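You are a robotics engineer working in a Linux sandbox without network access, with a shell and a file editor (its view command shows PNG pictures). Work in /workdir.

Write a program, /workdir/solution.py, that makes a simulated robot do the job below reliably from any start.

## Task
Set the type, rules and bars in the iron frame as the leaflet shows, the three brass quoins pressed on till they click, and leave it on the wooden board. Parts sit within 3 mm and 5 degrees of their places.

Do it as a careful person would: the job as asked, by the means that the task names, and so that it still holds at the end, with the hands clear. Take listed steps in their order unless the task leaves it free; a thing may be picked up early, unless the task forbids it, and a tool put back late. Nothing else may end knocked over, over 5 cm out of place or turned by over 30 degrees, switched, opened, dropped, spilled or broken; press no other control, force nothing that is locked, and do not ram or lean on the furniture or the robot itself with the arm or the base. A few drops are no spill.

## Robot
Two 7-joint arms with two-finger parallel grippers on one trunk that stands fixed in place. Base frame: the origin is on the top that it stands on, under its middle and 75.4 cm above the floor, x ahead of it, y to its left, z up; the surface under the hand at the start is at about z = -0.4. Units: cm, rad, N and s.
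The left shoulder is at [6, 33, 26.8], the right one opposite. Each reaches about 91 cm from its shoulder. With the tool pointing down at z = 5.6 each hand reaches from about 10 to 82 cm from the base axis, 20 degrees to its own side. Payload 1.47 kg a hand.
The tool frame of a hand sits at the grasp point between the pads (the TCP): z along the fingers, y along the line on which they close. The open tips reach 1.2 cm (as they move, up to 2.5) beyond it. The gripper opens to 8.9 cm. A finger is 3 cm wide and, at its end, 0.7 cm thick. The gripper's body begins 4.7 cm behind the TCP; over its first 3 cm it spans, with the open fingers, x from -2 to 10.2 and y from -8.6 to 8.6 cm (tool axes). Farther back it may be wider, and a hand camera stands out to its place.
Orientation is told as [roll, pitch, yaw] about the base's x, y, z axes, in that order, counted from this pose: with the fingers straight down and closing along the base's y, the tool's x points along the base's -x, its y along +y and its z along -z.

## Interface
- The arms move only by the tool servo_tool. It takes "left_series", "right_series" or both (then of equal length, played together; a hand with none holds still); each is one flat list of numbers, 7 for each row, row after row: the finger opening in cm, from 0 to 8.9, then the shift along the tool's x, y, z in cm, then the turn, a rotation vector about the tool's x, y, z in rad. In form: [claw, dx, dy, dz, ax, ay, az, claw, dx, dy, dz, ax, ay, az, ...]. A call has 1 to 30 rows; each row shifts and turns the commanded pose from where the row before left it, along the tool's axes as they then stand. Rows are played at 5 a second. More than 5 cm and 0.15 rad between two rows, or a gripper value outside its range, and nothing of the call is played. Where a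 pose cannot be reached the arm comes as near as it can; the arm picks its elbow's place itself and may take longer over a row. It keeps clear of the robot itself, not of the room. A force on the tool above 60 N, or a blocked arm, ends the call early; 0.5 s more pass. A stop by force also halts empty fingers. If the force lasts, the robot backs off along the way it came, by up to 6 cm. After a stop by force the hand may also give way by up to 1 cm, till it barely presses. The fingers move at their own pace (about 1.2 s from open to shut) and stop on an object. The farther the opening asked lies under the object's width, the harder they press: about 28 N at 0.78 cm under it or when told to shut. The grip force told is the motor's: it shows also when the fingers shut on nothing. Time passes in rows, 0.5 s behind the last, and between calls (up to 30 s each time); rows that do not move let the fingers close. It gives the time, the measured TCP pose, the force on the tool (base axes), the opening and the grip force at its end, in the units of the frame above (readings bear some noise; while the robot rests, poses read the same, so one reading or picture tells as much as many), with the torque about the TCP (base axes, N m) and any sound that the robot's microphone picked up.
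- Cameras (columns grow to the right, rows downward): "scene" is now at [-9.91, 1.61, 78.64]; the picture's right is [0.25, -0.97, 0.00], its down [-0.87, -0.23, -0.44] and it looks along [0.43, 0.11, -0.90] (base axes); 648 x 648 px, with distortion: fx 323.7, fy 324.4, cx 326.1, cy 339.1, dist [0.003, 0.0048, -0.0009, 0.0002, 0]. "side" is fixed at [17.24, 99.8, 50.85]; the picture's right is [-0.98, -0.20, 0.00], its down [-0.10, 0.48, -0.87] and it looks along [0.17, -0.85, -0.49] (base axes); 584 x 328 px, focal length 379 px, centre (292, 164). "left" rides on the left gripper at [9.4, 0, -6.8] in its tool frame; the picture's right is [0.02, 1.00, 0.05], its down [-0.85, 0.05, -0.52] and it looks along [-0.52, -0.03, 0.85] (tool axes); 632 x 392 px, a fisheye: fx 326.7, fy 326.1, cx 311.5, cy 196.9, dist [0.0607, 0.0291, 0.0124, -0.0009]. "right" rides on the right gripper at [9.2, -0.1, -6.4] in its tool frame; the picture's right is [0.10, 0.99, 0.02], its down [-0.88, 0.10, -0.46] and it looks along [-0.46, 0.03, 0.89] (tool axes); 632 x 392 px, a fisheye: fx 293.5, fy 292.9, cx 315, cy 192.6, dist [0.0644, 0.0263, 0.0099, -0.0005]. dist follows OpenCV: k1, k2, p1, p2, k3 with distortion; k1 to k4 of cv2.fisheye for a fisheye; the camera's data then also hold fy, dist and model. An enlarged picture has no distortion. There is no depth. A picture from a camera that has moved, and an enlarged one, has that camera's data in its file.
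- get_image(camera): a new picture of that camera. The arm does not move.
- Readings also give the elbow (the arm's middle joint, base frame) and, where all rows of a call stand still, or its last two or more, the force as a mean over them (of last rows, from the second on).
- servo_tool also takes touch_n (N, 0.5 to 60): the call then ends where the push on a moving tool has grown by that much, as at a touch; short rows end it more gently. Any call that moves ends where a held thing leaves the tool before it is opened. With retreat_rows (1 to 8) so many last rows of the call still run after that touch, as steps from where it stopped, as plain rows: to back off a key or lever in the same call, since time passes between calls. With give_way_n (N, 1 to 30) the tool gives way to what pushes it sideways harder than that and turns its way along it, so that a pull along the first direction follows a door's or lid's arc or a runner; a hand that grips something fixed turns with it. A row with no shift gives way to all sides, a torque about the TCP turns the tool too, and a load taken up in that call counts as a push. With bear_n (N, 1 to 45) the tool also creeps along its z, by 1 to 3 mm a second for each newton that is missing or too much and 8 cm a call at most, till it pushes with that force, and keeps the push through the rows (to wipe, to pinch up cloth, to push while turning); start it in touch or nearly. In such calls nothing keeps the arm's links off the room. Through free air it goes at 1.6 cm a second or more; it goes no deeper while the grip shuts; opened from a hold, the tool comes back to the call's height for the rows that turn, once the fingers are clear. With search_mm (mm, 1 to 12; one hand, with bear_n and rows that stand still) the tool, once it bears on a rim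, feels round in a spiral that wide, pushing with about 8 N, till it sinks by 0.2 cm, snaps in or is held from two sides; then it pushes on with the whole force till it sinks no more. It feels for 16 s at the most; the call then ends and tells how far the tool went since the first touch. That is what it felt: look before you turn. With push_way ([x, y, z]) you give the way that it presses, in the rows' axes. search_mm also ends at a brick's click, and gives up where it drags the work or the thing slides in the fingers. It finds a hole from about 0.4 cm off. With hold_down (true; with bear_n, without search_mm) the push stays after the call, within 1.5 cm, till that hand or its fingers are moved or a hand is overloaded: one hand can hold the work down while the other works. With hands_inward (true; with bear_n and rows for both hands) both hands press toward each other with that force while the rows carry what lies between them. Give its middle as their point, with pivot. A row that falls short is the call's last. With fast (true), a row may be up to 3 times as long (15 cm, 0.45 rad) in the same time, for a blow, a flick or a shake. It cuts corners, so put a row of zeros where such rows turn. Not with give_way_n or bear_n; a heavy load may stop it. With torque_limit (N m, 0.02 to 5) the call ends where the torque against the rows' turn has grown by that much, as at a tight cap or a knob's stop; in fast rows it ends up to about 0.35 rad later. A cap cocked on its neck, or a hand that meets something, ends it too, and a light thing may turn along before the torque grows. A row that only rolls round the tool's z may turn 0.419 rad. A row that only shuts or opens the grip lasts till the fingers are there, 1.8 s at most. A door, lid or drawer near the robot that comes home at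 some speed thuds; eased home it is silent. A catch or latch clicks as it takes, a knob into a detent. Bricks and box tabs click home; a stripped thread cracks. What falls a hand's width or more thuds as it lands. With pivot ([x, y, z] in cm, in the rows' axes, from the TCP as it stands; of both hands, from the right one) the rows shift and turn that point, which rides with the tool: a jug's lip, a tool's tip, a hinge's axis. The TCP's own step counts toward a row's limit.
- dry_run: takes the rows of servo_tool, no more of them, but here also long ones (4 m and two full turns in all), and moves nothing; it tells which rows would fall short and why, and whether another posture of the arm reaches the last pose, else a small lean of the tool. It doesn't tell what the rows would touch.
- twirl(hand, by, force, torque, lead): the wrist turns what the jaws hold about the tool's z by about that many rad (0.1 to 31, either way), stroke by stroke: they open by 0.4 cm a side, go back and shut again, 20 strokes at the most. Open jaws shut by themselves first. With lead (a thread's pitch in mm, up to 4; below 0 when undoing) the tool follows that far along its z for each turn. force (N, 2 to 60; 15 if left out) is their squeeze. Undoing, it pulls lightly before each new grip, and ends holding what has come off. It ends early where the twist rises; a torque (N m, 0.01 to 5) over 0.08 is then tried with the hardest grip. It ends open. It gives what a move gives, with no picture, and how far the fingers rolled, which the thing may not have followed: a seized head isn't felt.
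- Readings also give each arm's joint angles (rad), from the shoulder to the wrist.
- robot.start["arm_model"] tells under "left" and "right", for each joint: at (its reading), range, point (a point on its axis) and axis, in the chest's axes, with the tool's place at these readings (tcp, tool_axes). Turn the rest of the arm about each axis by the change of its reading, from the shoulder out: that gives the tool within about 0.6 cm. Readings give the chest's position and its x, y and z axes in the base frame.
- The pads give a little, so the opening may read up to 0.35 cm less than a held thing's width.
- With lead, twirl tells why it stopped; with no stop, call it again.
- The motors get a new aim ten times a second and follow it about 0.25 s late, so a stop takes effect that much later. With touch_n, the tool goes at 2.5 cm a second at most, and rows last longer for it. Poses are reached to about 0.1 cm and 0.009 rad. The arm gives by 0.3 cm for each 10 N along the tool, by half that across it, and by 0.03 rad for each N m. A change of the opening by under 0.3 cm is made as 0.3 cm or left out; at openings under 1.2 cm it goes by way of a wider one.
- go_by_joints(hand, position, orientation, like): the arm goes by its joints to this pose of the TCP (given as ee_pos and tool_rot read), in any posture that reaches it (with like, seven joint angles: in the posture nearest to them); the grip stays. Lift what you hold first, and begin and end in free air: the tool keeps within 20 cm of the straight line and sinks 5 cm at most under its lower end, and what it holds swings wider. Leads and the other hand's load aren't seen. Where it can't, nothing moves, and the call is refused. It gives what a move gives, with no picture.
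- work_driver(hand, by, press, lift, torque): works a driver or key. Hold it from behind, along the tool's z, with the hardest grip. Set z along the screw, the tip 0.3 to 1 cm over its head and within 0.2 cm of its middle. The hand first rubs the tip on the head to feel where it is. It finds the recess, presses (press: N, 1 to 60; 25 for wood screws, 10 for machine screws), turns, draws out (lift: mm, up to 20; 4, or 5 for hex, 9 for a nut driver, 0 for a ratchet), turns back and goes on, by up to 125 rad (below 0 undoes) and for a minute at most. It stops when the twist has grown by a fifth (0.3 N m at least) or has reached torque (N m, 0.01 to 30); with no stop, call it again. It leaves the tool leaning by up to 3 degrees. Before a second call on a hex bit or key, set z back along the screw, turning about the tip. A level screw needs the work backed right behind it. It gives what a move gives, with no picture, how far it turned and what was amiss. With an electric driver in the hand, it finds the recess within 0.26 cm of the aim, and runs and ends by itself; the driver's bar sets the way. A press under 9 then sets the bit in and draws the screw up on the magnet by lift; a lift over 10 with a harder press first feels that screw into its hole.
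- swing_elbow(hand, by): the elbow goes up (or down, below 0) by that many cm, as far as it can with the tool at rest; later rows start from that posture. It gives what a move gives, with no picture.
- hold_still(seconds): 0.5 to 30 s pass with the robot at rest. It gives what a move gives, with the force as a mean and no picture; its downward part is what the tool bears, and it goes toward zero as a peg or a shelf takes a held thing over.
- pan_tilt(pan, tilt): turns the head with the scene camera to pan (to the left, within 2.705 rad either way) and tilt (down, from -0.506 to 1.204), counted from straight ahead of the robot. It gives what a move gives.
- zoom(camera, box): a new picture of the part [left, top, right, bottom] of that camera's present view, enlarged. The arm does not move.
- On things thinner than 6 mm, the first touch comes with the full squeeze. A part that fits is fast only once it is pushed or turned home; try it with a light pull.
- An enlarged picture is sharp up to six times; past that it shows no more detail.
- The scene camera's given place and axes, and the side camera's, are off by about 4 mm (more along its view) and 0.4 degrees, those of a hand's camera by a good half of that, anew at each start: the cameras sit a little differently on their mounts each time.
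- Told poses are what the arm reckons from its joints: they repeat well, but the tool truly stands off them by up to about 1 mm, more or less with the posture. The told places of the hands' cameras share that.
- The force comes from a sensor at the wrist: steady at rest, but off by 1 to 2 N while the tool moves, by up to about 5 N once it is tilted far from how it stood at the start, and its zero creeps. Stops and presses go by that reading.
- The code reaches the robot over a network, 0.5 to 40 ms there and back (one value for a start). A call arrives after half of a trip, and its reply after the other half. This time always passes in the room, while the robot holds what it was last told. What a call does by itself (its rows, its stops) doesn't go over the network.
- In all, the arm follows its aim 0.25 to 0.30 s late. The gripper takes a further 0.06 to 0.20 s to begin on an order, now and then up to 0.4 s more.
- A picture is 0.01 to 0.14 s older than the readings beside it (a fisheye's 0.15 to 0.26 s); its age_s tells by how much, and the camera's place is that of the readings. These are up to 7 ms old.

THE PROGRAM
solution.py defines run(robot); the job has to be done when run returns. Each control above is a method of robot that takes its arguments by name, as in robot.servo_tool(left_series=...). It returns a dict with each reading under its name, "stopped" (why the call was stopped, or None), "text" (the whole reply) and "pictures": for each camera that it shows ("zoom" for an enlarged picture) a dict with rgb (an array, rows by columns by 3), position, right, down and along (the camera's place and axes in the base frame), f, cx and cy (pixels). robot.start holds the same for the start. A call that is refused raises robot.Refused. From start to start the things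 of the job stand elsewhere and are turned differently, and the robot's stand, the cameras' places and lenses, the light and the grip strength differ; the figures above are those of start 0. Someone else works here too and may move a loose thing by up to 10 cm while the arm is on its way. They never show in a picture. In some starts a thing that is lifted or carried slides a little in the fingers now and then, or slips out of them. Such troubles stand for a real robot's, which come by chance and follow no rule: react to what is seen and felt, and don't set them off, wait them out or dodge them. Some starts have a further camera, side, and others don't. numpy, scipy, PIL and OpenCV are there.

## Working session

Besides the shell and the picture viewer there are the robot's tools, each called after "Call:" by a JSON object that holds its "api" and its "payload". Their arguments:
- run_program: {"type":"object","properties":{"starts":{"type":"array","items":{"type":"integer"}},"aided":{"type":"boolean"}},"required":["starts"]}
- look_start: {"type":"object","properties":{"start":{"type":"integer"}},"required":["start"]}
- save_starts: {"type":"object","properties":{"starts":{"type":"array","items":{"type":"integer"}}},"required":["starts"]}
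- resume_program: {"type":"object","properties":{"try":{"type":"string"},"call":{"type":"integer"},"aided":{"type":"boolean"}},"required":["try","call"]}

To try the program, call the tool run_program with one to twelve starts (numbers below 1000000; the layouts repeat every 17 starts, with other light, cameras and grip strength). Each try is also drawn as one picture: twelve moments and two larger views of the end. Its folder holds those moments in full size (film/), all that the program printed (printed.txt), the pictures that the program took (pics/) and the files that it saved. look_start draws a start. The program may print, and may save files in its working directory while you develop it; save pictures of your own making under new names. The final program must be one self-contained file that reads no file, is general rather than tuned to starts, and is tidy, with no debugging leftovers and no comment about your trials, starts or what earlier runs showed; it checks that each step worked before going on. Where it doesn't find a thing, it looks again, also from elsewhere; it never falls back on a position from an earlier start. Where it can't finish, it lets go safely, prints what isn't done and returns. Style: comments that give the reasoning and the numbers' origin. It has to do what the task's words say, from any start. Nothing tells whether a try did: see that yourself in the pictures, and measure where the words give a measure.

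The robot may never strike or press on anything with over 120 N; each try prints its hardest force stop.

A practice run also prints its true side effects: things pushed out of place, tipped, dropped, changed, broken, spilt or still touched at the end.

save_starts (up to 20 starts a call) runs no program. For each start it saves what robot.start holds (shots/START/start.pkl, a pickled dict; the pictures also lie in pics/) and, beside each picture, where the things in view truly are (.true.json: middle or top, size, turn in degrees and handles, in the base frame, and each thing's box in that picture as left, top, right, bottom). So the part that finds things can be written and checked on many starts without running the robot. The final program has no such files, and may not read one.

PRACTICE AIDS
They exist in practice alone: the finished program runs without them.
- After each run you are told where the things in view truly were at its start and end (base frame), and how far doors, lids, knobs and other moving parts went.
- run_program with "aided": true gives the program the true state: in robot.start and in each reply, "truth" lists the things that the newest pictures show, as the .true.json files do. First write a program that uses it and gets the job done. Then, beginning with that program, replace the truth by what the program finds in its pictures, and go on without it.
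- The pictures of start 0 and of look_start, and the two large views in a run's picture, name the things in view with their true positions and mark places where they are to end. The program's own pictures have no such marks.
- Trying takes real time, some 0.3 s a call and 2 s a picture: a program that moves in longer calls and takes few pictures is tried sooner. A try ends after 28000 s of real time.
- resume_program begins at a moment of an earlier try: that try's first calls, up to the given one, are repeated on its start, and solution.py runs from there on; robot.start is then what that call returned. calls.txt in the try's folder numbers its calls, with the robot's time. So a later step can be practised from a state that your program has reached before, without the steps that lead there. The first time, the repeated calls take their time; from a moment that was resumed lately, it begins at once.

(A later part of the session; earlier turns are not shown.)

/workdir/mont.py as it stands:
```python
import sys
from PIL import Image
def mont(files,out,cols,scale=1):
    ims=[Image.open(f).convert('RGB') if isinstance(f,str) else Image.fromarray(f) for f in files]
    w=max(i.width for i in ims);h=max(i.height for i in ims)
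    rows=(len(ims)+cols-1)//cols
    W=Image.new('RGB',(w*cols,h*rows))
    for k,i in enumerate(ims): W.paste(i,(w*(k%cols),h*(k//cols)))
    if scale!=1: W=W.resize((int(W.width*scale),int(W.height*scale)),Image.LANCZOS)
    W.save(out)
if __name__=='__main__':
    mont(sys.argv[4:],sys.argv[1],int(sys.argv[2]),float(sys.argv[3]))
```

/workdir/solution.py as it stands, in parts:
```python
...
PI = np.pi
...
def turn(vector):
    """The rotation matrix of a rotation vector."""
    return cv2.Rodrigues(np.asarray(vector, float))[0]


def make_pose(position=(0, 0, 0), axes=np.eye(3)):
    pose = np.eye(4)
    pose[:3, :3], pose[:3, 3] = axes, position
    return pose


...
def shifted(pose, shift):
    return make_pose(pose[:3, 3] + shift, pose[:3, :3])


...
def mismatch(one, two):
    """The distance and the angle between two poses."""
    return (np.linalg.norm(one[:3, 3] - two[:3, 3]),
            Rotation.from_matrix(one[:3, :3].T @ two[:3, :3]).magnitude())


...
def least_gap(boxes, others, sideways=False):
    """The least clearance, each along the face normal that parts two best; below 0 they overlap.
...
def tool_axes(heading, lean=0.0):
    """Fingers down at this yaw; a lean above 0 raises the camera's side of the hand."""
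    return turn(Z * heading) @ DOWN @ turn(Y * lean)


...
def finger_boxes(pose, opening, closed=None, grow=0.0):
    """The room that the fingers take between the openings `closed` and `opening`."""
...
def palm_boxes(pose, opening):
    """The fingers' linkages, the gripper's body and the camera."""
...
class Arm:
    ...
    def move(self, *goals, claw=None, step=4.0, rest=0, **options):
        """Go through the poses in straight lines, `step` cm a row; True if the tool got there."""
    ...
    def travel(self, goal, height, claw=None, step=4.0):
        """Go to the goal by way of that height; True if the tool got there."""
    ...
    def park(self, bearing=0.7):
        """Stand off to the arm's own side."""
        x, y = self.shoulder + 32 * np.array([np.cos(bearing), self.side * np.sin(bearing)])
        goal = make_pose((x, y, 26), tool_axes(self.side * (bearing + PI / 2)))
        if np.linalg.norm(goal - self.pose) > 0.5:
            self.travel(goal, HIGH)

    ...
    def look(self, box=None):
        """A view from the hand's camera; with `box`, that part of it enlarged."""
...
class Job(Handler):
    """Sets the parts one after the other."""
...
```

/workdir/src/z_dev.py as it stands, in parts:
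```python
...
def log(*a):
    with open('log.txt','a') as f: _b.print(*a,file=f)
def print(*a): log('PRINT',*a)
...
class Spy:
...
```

```bash
cd /workdir && cat src/f_job.py src/g_job.py src/z_dev.py
```

```text
# ---------------------------------------------------------------- handling a part

SQUEEZE = 0.8       # so far under a part's width the jaws press with their full 28 N
RELEASE = 0.36      # just over the least change of the opening that the jaws make
TOUCH = 3.5         # clear of the force reading's 2 N of error, a third of what shifts the frame
CLEAR = 4.0         # over the board; the tallest part stands 3.6 cm high in the frame

Grasp = namedtuple("Grasp", "arm pose width opening goal")


def holds(part):
    """Ways to take a part by its upper side: what speaks against each, the tool's pose, the width."""
    box = part.box()
    upward, up, high = box.upper_face()
    sides = [(box.axes[:, k] * sign, 2 * box.half[k], 1 if box.half.max() < 3 else box.half[0] - 2)
             for k in range(3) for sign in (-1, 1) if k != upward and box.half[k] < 3]
    # Heights of the tips over the part's underside, with their drawbacks.  The higher ones keep
    # the ribs above the neighbours, or the tips above the frame's wall.
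    heights = {0.55: 0, 1.25: 1.5, 1.6: 5}
    if upward != 2:
        heights = {max(0.2, high - 1.4): 0}
    elif part.shape.stuff == "hardwood":
        heights = {1.05: 0}     # the fingers find no room beside a bar at its place
    elif part.kind == "quoin":
        radius, shoulder = QUOIN_PROFILE[3]
        sides = [(box.axes @ turn(Z * k * PI / 6) @ X, 2 * radius, 0) for k in range(12)]
        heights = {shoulder + 0.25: 0}
    for (closing, width, play), tips, lean in itertools.product(
            sides, heights, (0, 0.25, -0.25, 0.5, -0.5, 0.8)):
        lengthwise = np.cross(up, closing)
        axes = np.c_[lengthwise, closing, -up] @ turn(Y * lean)
        pad = box.middle + up * (tips - high / 2 + FINGER_HALF * abs(np.sin(lean)) + 0.6 * np.cos(lean))
        for along in np.unique(np.linspace(-play, play, 5 if play < 2 else 9)):
            position = pad + lengthwise * along - axes[:, 2] * (tip_reach(width) - 0.6)
            yield heights[tips] + 3 * abs(lean) + 0.5 * abs(along), make_pose(position, axes), width


class Handler(Bench):
    """Takes parts up and puts them down."""

    def __init__(self, robot):
        super().__init__(robot)
        self.held = None        # the grasp and the part, with its pose in the tool's axes
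        self.tried = []         # answers on reach, kept for like poses

    def reaches(self, arm, pose):
        for other, earlier, answer in self.tried:
            distance, angle = mismatch(earlier, pose)
            if other is arm and distance < 1.2 and angle < 0.1:
                return answer
        self.make_way(arm)
        self.tried.append((arm, pose, arm.reaches(pose)))
        return self.tried[-1][2]

    def choose_grasp(self, part, goals):
        """The best grasp from which the part can be brought to one of the goals."""
        middle = part.box().middle
        solids = self.solids(middle, 20, part) + self.fixtures
        if part.box().foot < self.level - BOARD_THICK / 2:
            solids.append(Box(self.board, (*-BOARD_HALF, -BOARD_THICK), (*BOARD_HALF, 0)))
        options = []
        for drawback, pose, width in holds(part):
            room = least_gap(finger_boxes(pose, width), solids, sideways=True)
            opening = width + min(room, 1.2)    # half of the room on either face of a finger
            if room < 0.3 or least_gap(palm_boxes(pose, opening), solids) < 0.5:
                continue
            for arm, goal in itertools.product(self.arms, goals):
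                end = goal @ inverse(part.pose) @ pose
                cost = drawback + 3 * max(0, 0.9 - room) + arm.effort(pose, end)
                options.append((cost, end, Grasp(arm, pose, width, opening, goal)))
        for _, end, grasp in sorted(options, key=lambda option: option[0]):
            if self.reaches(grasp.arm, grasp.pose) and self.reaches(grasp.arm, end):
                return grasp
        raise Hemmed(f"no hand can get at the {part.kind}")

    def take(self, part, goals):
        """Look at the part on the way down, till it stays where it is expected, and grip it."""
        self.tried, height = [], 6.0
        grasp = self.choose_grasp(part, goals)
        for _ in range(6):
            arm, last = grasp.arm, grasp
            self.make_way(arm)
            over = shifted(grasp.pose, Z * height)
            if not arm.travel(over, over[2, 3], grasp.opening):
                raise Trouble(f"the hand did not get over the {part.kind}")
            self.inspect(arm, part)
            grasp = self.choose_grasp(part, goals)
            distance, angle = mismatch(last.pose, grasp.pose)
            same = grasp.arm is arm and distance < 2.2 and angle < 0.3
            if same and height < 6:
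                break
            height = 3.0 if same else 6.0
        else:
            raise Trouble(f"the looks at the {part.kind} do not agree")
        self.close_on(part, grasp)
        self.loose.remove(part)
        return grasp

    def close_on(self, part, grasp):
        arm, closing = grasp.arm, grasp.pose[:3, 1]
        start = shifted(grasp.pose, 2.6 * unit(Z - closing * closing[2]))
        if not arm.move(start, grasp.pose, claw=grasp.opening, step=0.5, touch_n=TOUCH):
            raise Trouble(f"the fingers met something on the way down to the {part.kind}")
        arm.grip(grasp.width - SQUEEZE)
        if not arm.holds(grasp.width):
            arm.grip(grasp.opening)
            raise Trouble(f"the fingers did not close on the {part.kind}")
        # The pads centre and square the part; along them it stays where it was.
        hold = inverse(grasp.pose) @ part.pose
        hold[::2, 3] = (inverse(arm.pose) @ part.pose)[::2, 3]
        self.held = grasp, Part(part.kind, hold)

    def carry(self, goal):
        """Bring the held part over the goal, and look there how it sits in the fingers."""
        (arm, _, width, _, _), part = self.held
        over = goal @ inverse(part.pose)
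        over[2, 3] = max(pose[2, 3] - part.shape.box(pose @ part.pose).foot
                         for pose in (arm.aim, over)) + self.level + CLEAR
        if not arm.travel(over, over[2, 3], step=2.5) or not arm.holds(width):
            raise Trouble(f"the {part.kind} did not come along")
        view = arm.look()
        self.check_hold(view, arm.pose, part)
        return view

    @staticmethod
    def check_hold(view, tool, part):
        """Between flat pads a part can only slide along them and turn about the closing line."""
        fingers, view.blocks = view.blocks, []      # the camera looks in between the pads
        flat = np.r_[np.c_[tool[:3, :2].T, np.zeros((2, 3))], [[0, 0, 0, *tool[:3, 2]]]]
        sliding = np.r_[flat, [[*tool[:3, 2], 0, 0, 0], [0, 0, 0, *tool[:3, 1]]]]
        # Depth and tilt show poorly, so they count only where they explain much more.
        pose, score = fit(view, part.shape, tool @ part.pose, (), flat)
        fits, middle = [(pose, score + 0.1)], part.box().middle
        for x, z, tilt in itertools.product((-.6, -.3, 0, .3, .6), (0, .4, .8), (-.3, -.15, 0, .15, .3)):
            start = make_pose(middle + (x, 0, z), turn(Y * tilt)) @ shifted(part.pose, -middle)
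            fits.append(fit(view, part.shape, tool @ start, (), sliding))
        log("    INHAND", round(score, 2), round(best(fits[1:])[1], 2))
        pose, score = best(fits)
        _rel((pose, score), view, part.shape, tool @ part.pose, 0)
        seen = inverse(tool) @ pose
        slide = (part.shape.box(seen).middle - middle) * (1, 0, 1)
        tilt = Rotation.from_matrix(seen[:3, :3] @ part.pose[:3, :3].T).as_rotvec() * Y
        if score > LIKELY and (np.linalg.norm(slide) > 0.25 or abs(tilt[1]) > 0.05):
            log("    SLID", part.kind, slide.round(2), np.degrees(tilt[1]).round(1))
            part.pose = make_pose(middle + slide, turn(tilt)) @ shifted(part.pose, -middle)
        view.blocks = fingers + [part.shape.box(tool @ part.pose, 0.2)]

    def lower(self, down):
        """Let the held part down till it bears; gives how far the tool then is above `down`."""
        (arm, _, width, _, _), part = self.held
        arm.move(shifted(down, Z * 3), step=1.5)
        arm.move(shifted(down, Z * 0.4), shifted(down, -Z * 0.5), step=(0.5, 0.15), touch_n=TOUCH)
        if not arm.holds(width):
            raise Trouble(f"the {part.kind} left the fingers")
        return arm.pose[2, 3] - down[2, 3]

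    def release(self, floor, by=RELEASE):
        """Leave the held part standing on that floor and draw the fingers out."""
        (arm, _, width, _, _), part = self.held
        pose, self.held = arm.pose @ part.pose, None
        part.pose = flat_pose(*pose[:2, 3], arm.level + floor, yaw_of(pose))
        self.loose.append(part)
        arm.grip(width + by)
        arm.move(shifted(arm.aim, Z * 3.5), step=1.0)
        return part

    def free_places(self, part):
        """Upright poses on the board with room for the fingers all round, the best first."""
        solids, options = self.solids(self.frame[:3, 3], 99, part) + self.fixtures, []
        for x, y, quarter in itertools.product(range(-36, 37, 2), range(-12, 13, 2), range(4)):
            pose = self.board @ flat_pose(x, y, 0, quarter * PI / 2)
            box = part.shape.box(pose)
            reach = min(np.linalg.norm(pose[:2, 3] - arm.shoulder) for arm in self.arms)
            if reach > 20 and (abs(apply(inverse(self.board), box.corners()))[:, :2] < BOARD_HALF).all():
                room = min(least_gap([box], solids), 3.5)
                options.append((0.02 * mismatch(pose, self.frame)[0] - room,
                                shifted(pose, Z * self.floors(box.middle)[0])))
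        return [pose for _, pose in sorted(options, key=lambda option: option[0])]

    def put_aside(self, goal):
        """Stand the held part at a free place."""
        part = self.held[1]
        self.carry(goal)
        self.lower(goal @ inverse(part.pose))
        return self.release(goal[2, 3] - self.board[2, 3], 1.2)


# ---------------------------------------------------------------- the job

HOMEWARD = (-X, Y)      # the ways to the red corner, in the frame's axes
OVERHANG = 1.75         # of a rule past the line: room for the fingers, yet short of the pin
RIM = FRAME_SIZE[2] - BED


class Job(Handler):
    """Sets the parts one after the other."""

    # -- bringing a part into the frame

    def berth(self, home, spare):
        """Where to let the held part down so that the fingers have room, and how far it can slide.

        Gives the two poses of the tool.
        """
        grasp, part = self.held
        tool = self.frame @ home @ inverse(part.pose)
        closing, across = sorted((self.frame[:3, :3] @ way for way in HOMEWARD),
                                 key=lambda way: -abs(way @ tool[:3, 1]))
        if part.shape.stuff == "hardwood":
            return [shifted(tool, -0.6 * closing - spare * across)] * 2
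        solids = self.solids(tool[:3, 3], 14)

        def merit(pose):
            boxes = finger_boxes(pose, grasp.width + RELEASE, grasp.width)
            room = least_gap([part.shape.box(pose @ part.pose), *boxes], solids, sideways=True)
            return min(room, spare) - 0.03 * abs(pose - tool).sum()

        asides = [OVERHANG - 0.15] if part.kind == "rule" else np.arange(0.25, 2.4, 0.1)
        down = max((shifted(tool, -back * closing - aside * across)
                    for back in np.arange(1.1, 2.6, 0.05) for aside in asides), key=merit)
        return shifted(down, -0.15 * across), shifted(down, spare * across)

    def set_down(self, home):
        grasp, part = self.held
        for spare in (0.22, 0.45, 0.7):
            self.follow_frame(grasp.arm, self.carry(self.frame @ shifted(home, (0.8, -0.8, 0))))
            down, beside = self.berth(home, spare)
            above = self.lower(down)
            # A bar is let go when a finger rests on the rule or the type, 1.3 cm up at the most.
            if above < (1.45 if part.shape.stuff == "hardwood" else 0.8):
                break
        else:
            raise Trouble(f"the {part.kind} does not come down to the frame's floor")
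        if part.kind in TYPE:
            grasp.arm.move(shifted(grasp.arm.aim, (beside - down)[:3, 3] + 0.06 * Z), step=0.15,
                           touch_n=TOUCH)
        return self.release(BED)

    # -- sliding it home

    def offsets(self, part, place):
        """How far a part in the frame still has to go along the two ways home, and its twist."""
        pose = inverse(self.frame) @ part.pose
        twist = wrap(yaw_of(pose) - yaw_of(place.pose), part.shape.period)
        return np.array(HOMEWARD) @ (place.pose - pose)[:3, 3], twist

    def stroke(self, arm, part, place):
        """The start, way and length of the next push, with the inside of one finger.

        The hand is tipped so that the other finger passes over the type, and only
        the edge of the tip bears on the part, low enough not to topple it.
        """
        gaps, twist = self.offsets(part, place)
        # A twisted part is squared against the neighbour along its longer side.
        long_side = abs(place.pose[:2, :2]) @ part.shape.size[:2]
        which = np.argmax(gaps + abs(twist) * long_side[::-1] / 2)
        way, box = self.frame[:3, :3] @ HOMEWARD[which], part.box()
        aside, lead = np.cross(way, Z), 0.3 + FINGER_HALF * abs(twist)
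        behind = np.r_[box.middle[:2], box.foot] - way * (long_side[which] / 2 + lead)
        solids, options = self.solids(box.middle, 12, part), []
        for side, (high, tip), shift in itertools.product(
                (-1, 1), ((0.45, 0.31), (0.9, 0.26), (1.25, 0.2), (1.85, 0.15)),
                (0, .4, -.4, .8, -.8, 1.2, -1.2)):
            axes = turn(aside * tip) @ tool_axes(np.arctan2(-side * way[0], side * way[1]))
            edge = behind + Z * min(high, part.shape.size[2] - 0.1) + aside * shift
            start = make_pose(edge - axes @ (0, -side * WIDE / 2, tip_reach(WIDE)), axes)
            room = min(least_gap(finger_boxes(shifted(start, way * gone), WIDE), solids)
                       for gone in (0, max(0, lead + gaps[which] - 0.3)))
            cost = 0.2 * (high ** 2 + abs(shift)) - 5 * min(room, 0.25) + arm.effort(start)
            options.append((cost, start))
        return min(options, key=lambda option: option[0])[1], way, lead, gaps[which]

    def push(self, arm, part, place):
        start, way, lead, gap = self.stroke(arm, part, place)
        if not (arm.travel(shifted(start, Z * 2.4), start[2, 3] + 3.5, WIDE)
                and arm.move(start, step=0.5, touch_n=TOUCH)):
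            raise Trouble(f"the finger did not get behind the {part.kind}")
        end = shifted(start, way * (lead + gap + 0.12))
        arm.move(shifted(end, -0.4 * way), end, step=(0.35, 0.15), touch_n=TOUCH)
        part.pose = shifted(part.pose, way * min(gap, (arm.pose - start)[:3, 3] @ way - lead))
        back = shifted(arm.aim, -0.3 * way)
        arm.move(back, shifted(back, Z * 3.5), step=1.5, rest=2)

    def end_grip(self, arm, rule):
        """The tool's pose for holding the last 1.3 cm of a rule, with the tips over the rim."""
        outward = rule.pose[:3, 0] * np.sign(rule.pose[:3, 0] @ self.frame[:3, 0])
        spot = (rule.pose[:3, 3] + outward * (rule.shape.size[0] / 2 + FINGER_HALF - 1.3)
                + Z * (RIM + 0.13 + tip_reach(1)))
        return min((make_pose(spot, tool_axes(yaw_of(rule.pose) + yaw)) for yaw in (0, PI)),
                   key=arm.effort)

    def draw_up(self, arm, rule, place):
        """A rule topples if it is pushed far sideways, so it is drawn up to the line by its end."""
        (along, across), twist = self.offsets(rule, place)
        tool, width = self.end_grip(arm, rule), rule.shape.size[1]
        arm.travel(shifted(tool, Z * 1.5), tool[2, 3] + 2.5, width + 1)
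        arm.grip(width + 1)
        arm.move(tool, step=0.3, touch_n=TOUCH)
        arm.grip(width - SQUEEZE / 2)
        if not arm.holds(width):
            raise Trouble("the fingers did not close on the rule's end")
        out = make_pose(tool[:3, 3] + self.frame[:3, 0] * (OVERHANG - along) + Z * 0.1,
                        turn(-Z * twist) @ tool[:3, :3])
        rule.pose = self.frame @ shifted(place.pose, X * OVERHANG)
        way = self.frame[:3, 1]
        end = shifted(out, way * ((rule.pose - out)[:3, 3] @ way + 0.05))
        arm.move(out, shifted(end, -0.3 * way), end, step=(0.3, 0.3, 0.12), touch_n=TOUCH)
        arm.grip(width + 0.6)
        arm.move(shifted(arm.aim, Z * 2.5), step=1.0)

    def slide_home(self, arm, part, place):
        """Push the part towards the red corner till it is seen to be in its place."""
        for pushes in range(7):
            gaps, _ = self.offsets(part, place)
            if not pushes or part.kind == "rule":
                far = part.kind == "rule" and gaps[1] > 0.55
                over = self.end_grip(arm, part) if far else self.stroke(arm, part, place)[0]
                arm.travel(shifted(over, Z * 3.5), over[2, 3] + 3.5, WIDE)
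            view = arm.look()
            self.follow_frame(arm, view)
            if not (self.measure(arm, view, part, 0.4) or self.measure(arm, view, part, 2)):
                raise Trouble(f"the {part.kind} is not where it was put")
            gaps, twist = self.offsets(part, place)
            log("    GAPS", part.kind, gaps.round(2), np.degrees(twist).round(1))
            # Two thirds of the 3 mm and half of the 5 degrees allowed; the rest is for the camera.
            if abs(gaps).max() < (0.2 if pushes else 0.05) and abs(twist) < 0.04:
                self.loose.remove(part)
                self.set.append(Part(part.kind, inverse(self.frame) @ part.pose))
                return
            if part.kind == "rule" and gaps[1] > 0.55:
                self.draw_up(arm, part, place)
            else:
                self.push(arm, part, place)
        raise Trouble(f"the {part.kind} does not go home")

    # -- locking up

    def put_on_pin(self, home):
        """The hole takes the pin from 1.5 mm off, so tries 2 mm apart leave no gap."""
        (arm, _, width, _, _), part = self.held
        self.follow_frame(arm, self.carry(self.frame @ home))
        seat = self.frame @ home @ inverse(part.pose)
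        tries = [0.2 * np.array([i + j / 2, j * 0.87, 0]) for i in range(-2, 3) for j in range(-2, 3)]
        arm.move(shifted(seat, Z * 3), step=1.5)
        for offset in sorted(tries, key=np.linalg.norm)[:19]:
            arm.move(shifted(seat, offset + Z * 1.9), step=1.0)
            arm.move(shifted(seat, offset - Z * 0.2), step=0.2, touch_n=TOUCH)
            log("    QUOIN", offset.round(2), round(arm.pose[2, 3] - seat[2, 3], 2))
            if not arm.holds(width):
                raise Trouble("the quoin left the fingers")
            if arm.pose[2, 3] - seat[2, 3] < 0.55:
                return self.release(BED, 0.6)
            arm.rise(0.6)
        raise Trouble("the quoin does not find its pin")

    def press_home(self, arm, place, clicks):
        """The pads cannot pass on enough force, so the shut fingertips press on the knob."""
        knob = apply(self.frame @ place.pose, Z * (place.shape.size[2] + tip_reach(0)))
        knob = make_pose(knob, tool_axes(heading_of(arm.aim)))
        arm.travel(shifted(knob, Z * 1.2), knob[2, 3] + 1.2, 0)
        arm.grip(0)
        for most in (44, 50):       # a push fit takes up to 42 N
            if arm.clicks == clicks:
                if arm.move(shifted(knob, -Z * 0.4), step=0.15, touch_n=TOUCH):
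                    raise Trouble("the quoin is not on its pin")
                log("    PRESS", round(arm.pose[2, 3] - knob[2, 3], 2))
                arm.press(most)
                arm.move(shifted(knob, Z * 1.2), step=0.6)
        arm.rise(2)
        if arm.clicks == clicks:
            raise Trouble("the quoin does not click")

    # -- the steps

    def fetch(self, parts, goals):
        """Take whichever of the parts the fingers can get at."""
        for part in parts:
            try:
                return self.take(part, goals)
            except Hemmed:
                if part is parts[-1]:
                    raise

    def set_part(self, place, anew):
        """Set one part; one that is nearly in place is only slid home, unless it is to be `anew`."""
        parts = sorted((part for part in self.loose if part.kind == place.kind),
                       key=lambda part: mismatch(part.pose, self.frame)[0])
        if not parts:
            raise Trouble(f"the {place.kind} is nowhere to be seen")
        if place.kind != "quoin" and not anew:
            gaps, twist = self.offsets(parts[0], place)
            if abs(gaps - 1).max() < 1.5 and abs(twist) < 0.3:
                return self.slide_home(self.nearest_arm(parts[0].pose[:3, 3]), parts[0], place)
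        period = place.shape.period or PI / 3
        grasp = self.fetch(parts, [self.frame @ place.pose @ flat_pose(0, 0, 0, yaw)
                                   for yaw in np.arange(0, 6, period)])
        home, clicks = inverse(self.frame) @ grasp.goal, grasp.arm.clicks
        if place.kind == "quoin":
            part = self.put_on_pin(home)
            self.press_home(grasp.arm, place, clicks)
            self.loose.remove(part)
            self.set.append(place)
        else:
            self.slide_home(grasp.arm, self.set_down(home), place)

    def let_go(self):
        """Stand what is still held at a free place, and lift the hands clear."""
        if self.held and self.held[0].arm.holds(self.held[0].width):
            grasp, part = self.held
            grasp.arm.rise(max(0, self.level + 8 - grasp.arm.aim[2, 3]))
            goals = self.free_places(part)[:12]
            try:
                self.put_aside(min(goals, key=lambda goal: grasp.arm.effort(goal @ inverse(part.pose))))
            except Trouble as trouble:
                print(trouble)
        self.held = None
        for arm in self.arms:
            arm.grip(arm.opening + RELEASE)
            arm.rise(max(0, self.level + 10 - arm.aim[2, 3]))
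            arm.grip(WIDE)


def run(robot):
    job = Job(robot)
    job.get_ready()
    for place in PLACES:
        for arm in job.arms:
            arm.mishaps = []
        for attempt in range(3):
            try:
                log("=====", place.kind)
                job.set_part(place, attempt == 2)
                break
            except Trouble as trouble:
                print(trouble)
                if "nowhere" in str(trouble):
                    return
                for arm in job.arms:
                    arm.mishaps.append(arm.aim)
                job.let_go()
                min(job.arms, key=lambda a: a.aim[2, 3]).look()
                job.survey(job.head_views())
        else:
            return
    job.head_views()




# ======== development logging (not part of the final program)
import time as _t, builtins as _b, pickle as _p, traceback as _tb
_N=[0]
def log(*a):
    with open('log.txt','a') as f: _b.print(*a,file=f)
def print(*a): log('PRINT',*a)
def P(p):
    if p is None: return None
    return '(%.2f %.2f %.2f y%.1f t%.0f)'%(*p[:3,3],np.degrees(yaw_of(p)),np.degrees(np.arccos(np.clip(p[2,2],-1,1))))
def _name(shape): return [k for k,v in SHAPES.items() if v is shape][0]
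class Spy:
    def __init__(s,r): s._r=r; s.start=r.start; s.Refused=r.Refused
    def __getattr__(s,n):
        f=getattr(s._r,n)
        def g(**k):
            _N[0]+=1
            try: r=f(**k)
            except s._r.Refused as e: log('#%d'%_N[0],n,'REFUSED',e); raise
            hs=[h for h in('left','right') if h+'_series' in k or k.get('hand')==h]
            ex=[l[:170] for l in r['text'].split('\n') if not l.startswith(('left_','right_','chest','head ','clock','left joints','right joints'))]
            o={a:b for a,b in k.items() if 'series' not in a and a!='box'}
            if hs and n!='dry_run':
                for h in hs: log('#%d'%_N[0],r['clock'],h[0].upper(),r[h+'_ee_pos'],np.degrees(r[h+'_tool_rot']).round().astype(int).tolist(),'F',r[h+'_wrist_force'],'w',r[h+'_grip_width'],r[h+'_gripper_force'],'J',np.round(r[h+'_joint angles'],1)[[0,2,6]].tolist(),o or '',ex or '','ST' if r['stopped'] else '')
            else: log('#%d'%_N[0],n,o or '',ex if n=='dry_run' else '')
            for pic in r.get('pictures',{}).values(): pic['call']=_N[0]
            return r
        return g
def _wrap(owner,name,say):
    f=owner[name] if isinstance(owner,dict) else getattr(owner,name)
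    def g(*a,**k):
        t=_t.process_time(); r=f(*a,**k); m=say(r,*a,**k)
        if m: log('   ',name,m,'%.1fs'%(_t.process_time()-t))
        return r
    if isinstance(owner,dict): owner[name]=g
    else: setattr(owner,name,g)
def _rel(r,view,shape,pose,*a,**k):
    with open('fits.pkl','ab') as f: _p.dump((view.picture.get('call'),view.eye,view.axes,_name(shape),pose,r[0],r[1],[(b.axes,b.middle,b.half) for b in [*view.blocks,*(a[1] if len(a)>1 else [])]]),f)
    if a[0]==3: return
    return '%s %s %.2f d%.2f'%(_name(shape),P(r[0]),r[1],np.linalg.norm((r[0]-pose)[:3,3]))
_wrap(globals(),'relocate',_rel)
_wrap(Bench,'calibrate_arm',lambda r,s,a:'%s %s %s'%(a.camera_error[:3].round(2),np.degrees(a.camera_error[3:]).round(2),P(s.frame)))
_wrap(Bench,'discover',lambda r,s,*a:'missing %s'%list(s.missing().elements()))
_wrap(Bench,'survey',lambda r,s,*a:' '.join(p.kind+P(p.pose) for p in s.loose))
_wrap(Handler,'choose_grasp',lambda r,s,p,*a:'%s h%.0f tilt%.0f w%.1f o%.2f %s'%(r.arm.name,np.degrees(heading_of(r.pose)),np.degrees(np.arcsin(r.pose[2,0])),r.width,r.opening,P(p.pose)))
_sp=Job.set_part
def _set_part(s,*a):
    st={k:v for k,v in s.__dict__.items() if k in('frame','board','level','head_error')}
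    st.update(loose=[(p.kind,p.pose) for p in s.loose],set=[(p.kind,p.pose) for p in s.set],arms=[{k:({a:b for a,b in v.items() if a!='pictures'} if k=='reply' else v) for k,v in m.__dict__.items() if k in('reply','aim','claw','clicks','camera_error','level','wrist_sense')} for m in s.arms])
    with open('state.pkl','ab') as f: _p.dump((_N[0],st),f)
    return _sp(s,*a)
Job.set_part=_set_part
_run=run
def run(robot):
    t=_t.time()
    try: _run(Spy(robot))
    except Exception: log(_tb.format_exc()); _b.print('CRASH',_tb.format_exc()[-400:])
    log('real',round(_t.time()-t),'cpu',round(_t.process_time()))
```

View /workdir/start0/pics/000_scene.png

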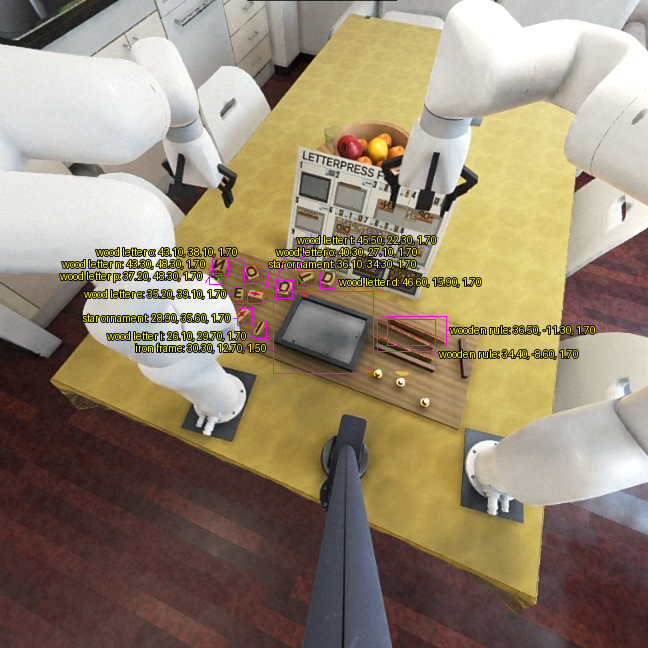

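```bash
cd /workdir && ls runs | tail -40; cat tr.py; cat fv.py; cat st.py; cat t11.py; cat drops.py; cat /tmp/exp.py
```

```text
002_start14
004_start14
005_start3
006_start0
006_start1
006_start10
006_start12
006_start16
006_start2
006_start4
006_start5
006_start7
006_start8
007_start8
008_start7
009_start7
010_start7
011_start7
012_start7
013_start7
014_start102
014_start103
014_start104
014_start108
014_start114
014_start115
015_start103
016_start0
017_start119
017_start120
017_start122
017_start125
017_start128
017_start131
017_start132
017_start134
018_start10
018_start3
018_start5
018_start7
import sys,glob,re
for d in sorted(glob.glob(f'runs/{sys.argv[1]}*')):
    L=open(d+'/log.txt').read().split('\n'); print('##',d[5:],L[-2]); pic=None; rel=[]
    for i,l in enumerate(L):
        m=re.match(r'#(\d+) get_image',l)
        if m: pic=m.group(1); rel=[]
        m=re.match(r' +relocate (\w+ ?\w*) (\(.*\)|None) ([\d.]+)',l)
        if m: rel.append(m.group(1)[:2]+m.group(3)[1:])
        if l.startswith('PRINT') or 'Trouble:' in l or 'Error' in l: print('  ',l.replace('PRINT ','')[:90],'@',pic,' '.join(rel[-4:]))
"""fv.py RUN call[,call..] [k] [cols]: draw the fits of those picture calls"""
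from vis import *
import sys,re,os
from mont import mont
def picmap(run):
    calls=[int(m.group(1)) for l in open(run+'/log.txt') for m in [re.match(r'#(\d+) (get_image|zoom) \{',l)] if m]
    files=[f for f in sorted(glob.glob(run+'/pics/*.png'),key=lambda f:int(os.path.basename(f).split('_')[0])) if '/000_' not in f]
    return dict(zip(calls[::-1],files[::-1]))
def fits(run):
    o=[]
    with open(run+'/fits.pkl','rb') as f:
        try:
            while 1: o.append(pickle.load(f))
        except EOFError: pass
    return o
def blocks(f):
    return [Box(make_pose(m,a),-h,h) for a,m,h in f[7]]
def getview(run,c):
    v=View(load(picmap(run)[c])); F=[f for f in fits(run) if f[0]==c]
    if F: v.eye,v.axes=F[0][1:3]
    return v,F
def rundir(r): return glob.glob(f'/workdir/runs/{r}*')[0] if '_' not in r else '/workdir/runs/'+r.replace('_','_start')
if __name__=='__main__':
    k=float(sys.argv[3]) if len(sys.argv)>3 else 1; ims=[]
    for c in sys.argv[2].split(','):
        run=rundir(sys.argv[1]+('_'+c.split(':')[0] if ':' in c else '')); c=int(c.split(':')[-1])
        v,F=getview(run,abs(c)); ims.append(draw(v,[(f[3],f[5],f[6]) for f in F if c>0],k))
    mont(ims,'v/a.png',min(len(ims),int(sys.argv[4]) if len(sys.argv)>4 else 2))
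from t4 import *
def states(run):
    o=[]
    with open(f'runs/{run.replace("_","_start")}/state.pkl','rb') as f:
        try:
            while 1: o.append(pickle.load(f))
        except EOFError: pass
    return o
def restore(st):
    j=setup(0)
    for k in('frame','board','level','head_error'): setattr(j,k,st[k])
    j.loose=[Part(*p) for p in st['loose']]; j.set=[Part(*p) for p in st['set']]
    j.fixtures[0]=Box(j.board @ make_pose((0, 16.5, 0), turn(-X * 0.25)), (-27, 0, -2), (27, 9, 32))
    for a,d in zip(j.arms,st['arms']): a.__dict__.update(d)
    return j
if __name__=='__main__':
    n,st=states(sys.argv[1])[int(sys.argv[2])]; j=restore(st); print(n,len(j.set),j.level,j.board[:3,3],j.frame[:3,3])
    for p in j.loose: q=inverse(j.frame)@p.pose; print(p.kind,q[:3,3].round(2),np.degrees(yaw_of(q)).round())
from drops import *
D=drops(); sel=eval(sys.argv[1]); out={}
for i in sel:
    kind,spot,st,views,T=D[i]; j=restore(st); sh=SHAPES[kind]; t0=time.time()
    for k in range(i):
        if (D[k][2]['board']==st['board']).all() and k in out and out[k][1]>.45: j.loose.append(Part(D[k][0],out[k][0]))
    solids=j.solids(spot,25); blocks=j.solids(spot,25,grow=-.12)
    def possible(p): b=sh.box(p); return least_gap([b],solids)>-.3 and b.foot>j.level+j.floors(b.middle).min()-.7
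    def near(p): m=sh.box(p).middle; return [b for b in blocks if b.distance(m)<sh.size.max()/2+2]
    pose,sc=find_fallen(views,sh,spot,10,j.level+np.array([0,.5,1.1,1.7,2.2,2.8]),near,possible); out[i]=pose,sc
    m=sh.box(pose).middle
    print(i,kind,'%.2f tilt%.0f'%(sc,np.degrees(np.arccos(np.clip(pose[2,2],-1,1)))),('/%s d%.2f'%(T.get('tilt'),np.linalg.norm(m-T['centre'])) if T else 'foot%.2f'%(sh.box(pose).foot-j.level)),'%.0fs'%(time.time()-t0),end=' | ',flush=True)
    im=crop(draw(views[1],[(kind,pose)]),views[1],T['centre'] if T and kind!='rule' else m,80); cv2.putText(im,f'{i} {kind} {sc:.2f}',(2,12),0,.45,(0,0,255)); cv2.imwrite(f'v/d{i:02}.png',im[...,::-1])
pickle.dump(out,open(f'v/out{min(sel)}.pkl','wb'))
from st import *
from mont import mont
from vis import draw
def drops():
    o=[]
    for fn in sorted(glob.glob('runs/018*/drops.pkl')):
        with open(fn,'rb') as f:
            try:
                while 1:
                    kind,spot,st,vs,tr=pickle.load(f); views=[]
                    for p,e,a,bl in vs:
                        v=View(p,[Box(make_pose(m,x),-h,h) for x,m,h in bl]); v.eye,v.axes=e,a; views.append(v)
                    T=[t for t in (tr['things'] if isinstance(tr,dict) else tr or []) if 'centre' in t and nm(t)==kind]
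                    T=min(T,key=lambda t:np.linalg.norm(t['centre'][:2]-spot[:2]),default=None)
                    o.append((kind,spot,st,views,T))
            except EOFError: pass
    return o
def crop(im,v,p,r=75):
    x,y=v.project(np.array(p,float)).astype(int); im=cv2.copyMakeBorder(im,300,300,300,300,0); return np.ascontiguousarray(im[y+300-r:y+300+r,x+300-r:x+300+r])
if __name__=='__main__':
    D=drops(); ims=[]
    for i,(kind,spot,st,views,T) in enumerate(D):
        im=crop(views[1].picture['rgb'],views[1],T['centre'] if T and kind!='rule' else (*spot[:2],st['level']+1),80)
        cv2.putText(im,f'{i} {kind} {T.get("tilt","") if T else ""}',(2,12),0,.45,(0,0,255)); ims.append(im)
    mont(ims,'v/a.png',8)

def run(robot):
    import pickle
    job=Job(robot); job.get_ready(); rng=np.random.default_rng(int(job.level*1e4)%1000)
    order=[0,19,17,16,7,15]+list(rng.permutation([1,2,3,4,5,9,10,11,12,13]))[:8]
    for k in order:
        place=PLACES[k]
        try:
            parts=[p for p in job.loose if p.kind==place.kind]
            g=job.fetch(parts,[job.frame@place.pose@flat_pose(0,0,0,y) for y in np.arange(0,6,place.shape.period or PI/3)])
            arm,part=g.arm,job.held[1]
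            over=g.goal@inverse(part.pose); over[2,3]=arm.aim[2,3]-part.shape.box(arm.aim@part.pose).foot+job.level+CLEAR
            rows=arm.rows(arm.route(over,over[2,3]),arm.claw,2.5,.145); n=int(rng.integers(3,len(rows)))
            rows=rows[:n+2]
            for r in rows[n:]: r[0]=g.width+1
            arm.play(rows+[[g.width+1]+[0]*6]*3); arm.aim=arm.pose; arm.claw=g.width+1; arm.grip(g.width+1.5); job.held=None
            spot=(arm.aim@part.pose)[:3,3]; arm.rise(5)
            arm,views=job.look_around(spot)
            st=dict(frame=job.frame,board=job.board,level=arm.level,head_error=job.head_error,loose=[(p.kind,p.pose) for p in job.loose],set=[],arms=[])
            with open('drops.pkl','ab') as f: pickle.dump((part.kind,spot,st,[(v.picture,v.eye,v.axes,[(b.axes,b.middle,b.half) for b in v.blocks]) for v in views],robot.hold_still(seconds=.5).get('truth')),f)
        except Trouble as e:
            print(e); job.let_go()
```

```bash
cd /workdir && cp /tmp/exp.py exp_drop.py; cat > /tmp/exp2.py <<'E'

def run(robot):
    robot=Spy(robot); job=Job(robot); L,R=job.arms
    M=np.array([30,0,16.])
    def hand(side,spin,off=0):
        ax=turn(-X*side*PI/4)@tool_axes(spin)
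        return make_pose(M+X*off-ax[:,2]*2.3,ax)
    for sl,sr,wl,wr,ol,orr in ((PI/2,PI,4.2,3.6,0,0),(PI,-PI/2,2.3,5.0,0,0),(PI,0,2.3,1.8,4,-4),(-PI/2,PI,4.2,2.4,0,0)):
        a,b=hand(1,sl,ol),hand(-1,sr,orr)
        log('case',sl,sr,'gap',least_gap(finger_boxes(a,wl)+palm_boxes(a,wl),finger_boxes(b,wr)+palm_boxes(b,wr)))
        ok=[L.travel(shifted(a,-8*a[:3,2]),20,wl),R.travel(shifted(b,-8*b[:3,2]),20,wr)]
        ok+=[L.move(a,step=1,touch_n=4),R.move(b,step=.5,touch_n=4)]
        _b.print(ok,np.round(mismatch(L.pose,a),2),np.round(mismatch(R.pose,b),2),L.force,R.force)
        L.look();R.look(); robot.get_image(camera='scene')
        R.move(shifted(b,-8*b[:3,2]),step=1); L.move(shifted(a,-8*a[:3,2]),step=1)
        L.park();R.park()
E
cat src/[a-y]_*.py src/z_dev.py /tmp/exp2.py > solution.py
```

```text
(no output)
```

Call:
{"api": "run_program", "payload": {"starts": [0]}}

```text
start 0: the program ran to its end; ended at 132 s after 54 calls; force stops 0; side effects: none; picture: runs/019_start0/film.png
truly, at the start (base frame, cm): iron frame middle [30.3, 12.7, 1.5], turned -98.0 degrees; wooden board top [32.2, 12.4, -0.4], turned -98.0 degrees; wooden rule middle [36.5, -11.3, 1.7], turned -103.0 degrees; star ornament middle [36.1, 34.3, 1.7], turned -2.0 degrees; wood letter n middle [43.3, 48.3, 1.7], turned -86.0 degrees; wood letter e middle [35.2, 39.1, 1.7], turned 103.0 degrees; wood letter p middle [37.2, 48.3, 1.7], turned -109.0 degrees; wood letter o middle [40.3, 27.1, 1.7], turned -92.0 degrees; star ornament middle [28.9, 35.6, 1.7], turned 64.0 degrees; wooden rule middle [34.4, -8.6, 1.7], turned 75.0 degrees; wood letter o middle [43.1, 38.1, 1.7], turned 131.0 degrees; wood letter i middle [26.1, 29.7, 1.7], turned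 -98.0 degrees; wood letter d middle [46.6, 15.9, 1.7], turned 82.0 degrees; wood letter u middle [12.0, 41.9, 0.8], turned -104.0 degrees; wood letter t middle [45.5, 22.3, 1.7], turned 42.0 degrees; wood letter s middle [28.6, 42.1, 1.7], turned -95.0 degrees
truly, at the end (base frame, cm): iron frame middle [30.3, 12.7, 1.5], turned -98.0 degrees; wooden board top [32.2, 12.4, -0.4], turned -98.0 degrees; wooden rule middle [36.5, -11.3, 1.7], turned -103.0 degrees; star ornament middle [36.1, 34.3, 1.7], turned -2.0 degrees; wood letter n middle [43.3, 48.3, 1.7], turned -86.0 degrees; wood letter e middle [35.2, 39.1, 1.7], turned 103.0 degrees; wood letter p middle [37.2, 48.3, 1.7], turned -109.0 degrees; wood letter o middle [40.3, 27.1, 1.7], turned -92.0 degrees; star ornament middle [28.9, 35.6, 1.7], turned 64.0 degrees; wooden rule middle [34.4, -8.6, 1.7], turned 75.0 degrees; wood letter o middle [43.1, 38.1, 1.7], turned 131.0 degrees; wood letter i middle [26.1, 29.7, 1.7], turned -98.0 degrees; wood letter d middle [46.6, 15.9, 1.7], turned 82.0 degrees; wood letter u middle [12.0, 41.9, 0.8], turned -104.0 degrees; wood letter t middle [45.5, 22.3, 1.7], turned 42.0 degrees; wood letter s middle [28.6, 42.1, 1.7], turned -95.0 degrees
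[True, True, True, True] [0.2  0.01] [0.08 0.  ] [0.  0.1 0.1] [-0.2 -0.1  0.4]
[True, True, True, True] [0.08 0.  ] [0.05 0.  ] [0.  0.2 0.2] [-0.1 -0.1  0.4]
[True, True, True, True] [0.05 0.  ] [0.08 0.01] [-0.2  0.   0.1] [ 0.  -0.1  0.4]
[True, True, True, True] [0.07 0.  ] [0.1 0. ] [-0.5  0.   0.3] [-0.2  0.   0.6]
```

```bash
cd /workdir; grep -E "case|go_by|REFUSED|\['" runs/019_start0/log.txt | cut -c1-220; python3 -c "
from mont import mont
import glob,cv2
fs=sorted(glob.glob('runs/019_start0/pics/*.png'))
fs=[f for f in fs if '/000_' not in f]
print(fs)
ims=[cv2.resize(cv2.imread(f)[...,::-1],(400,300)) for f in fs[:6]]
mont(ims,'v/a.png',3)"
```

```text
case 1.5707963267948966 3.141592653589793 gap 0.5999999999999974
case 3.141592653589793 -1.5707963267948966 gap 0.9999999999999996
case 3.141592653589793 0 gap 1.799999999999999
case -1.5707963267948966 3.141592653589793 gap 0.5999999999999974
['runs/019_start0/pics/012_left.png', 'runs/019_start0/pics/013_right.png', 'runs/019_start0/pics/014_scene.png', 'runs/019_start0/pics/030_left.png', 'runs/019_start0/pics/031_right.png', 'runs/019_start0/pics/032_scene.png', 'runs/019_start0/pics/044_left.png', 'runs/019_start0/pics/045_right.png', 'runs/019_start0/pics/046_scene.png', 'runs/019_start0/pics/062_left.png', 'runs/019_start0/pics/063_right.png', 'runs/019_start0/pics/064_scene.png']
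```

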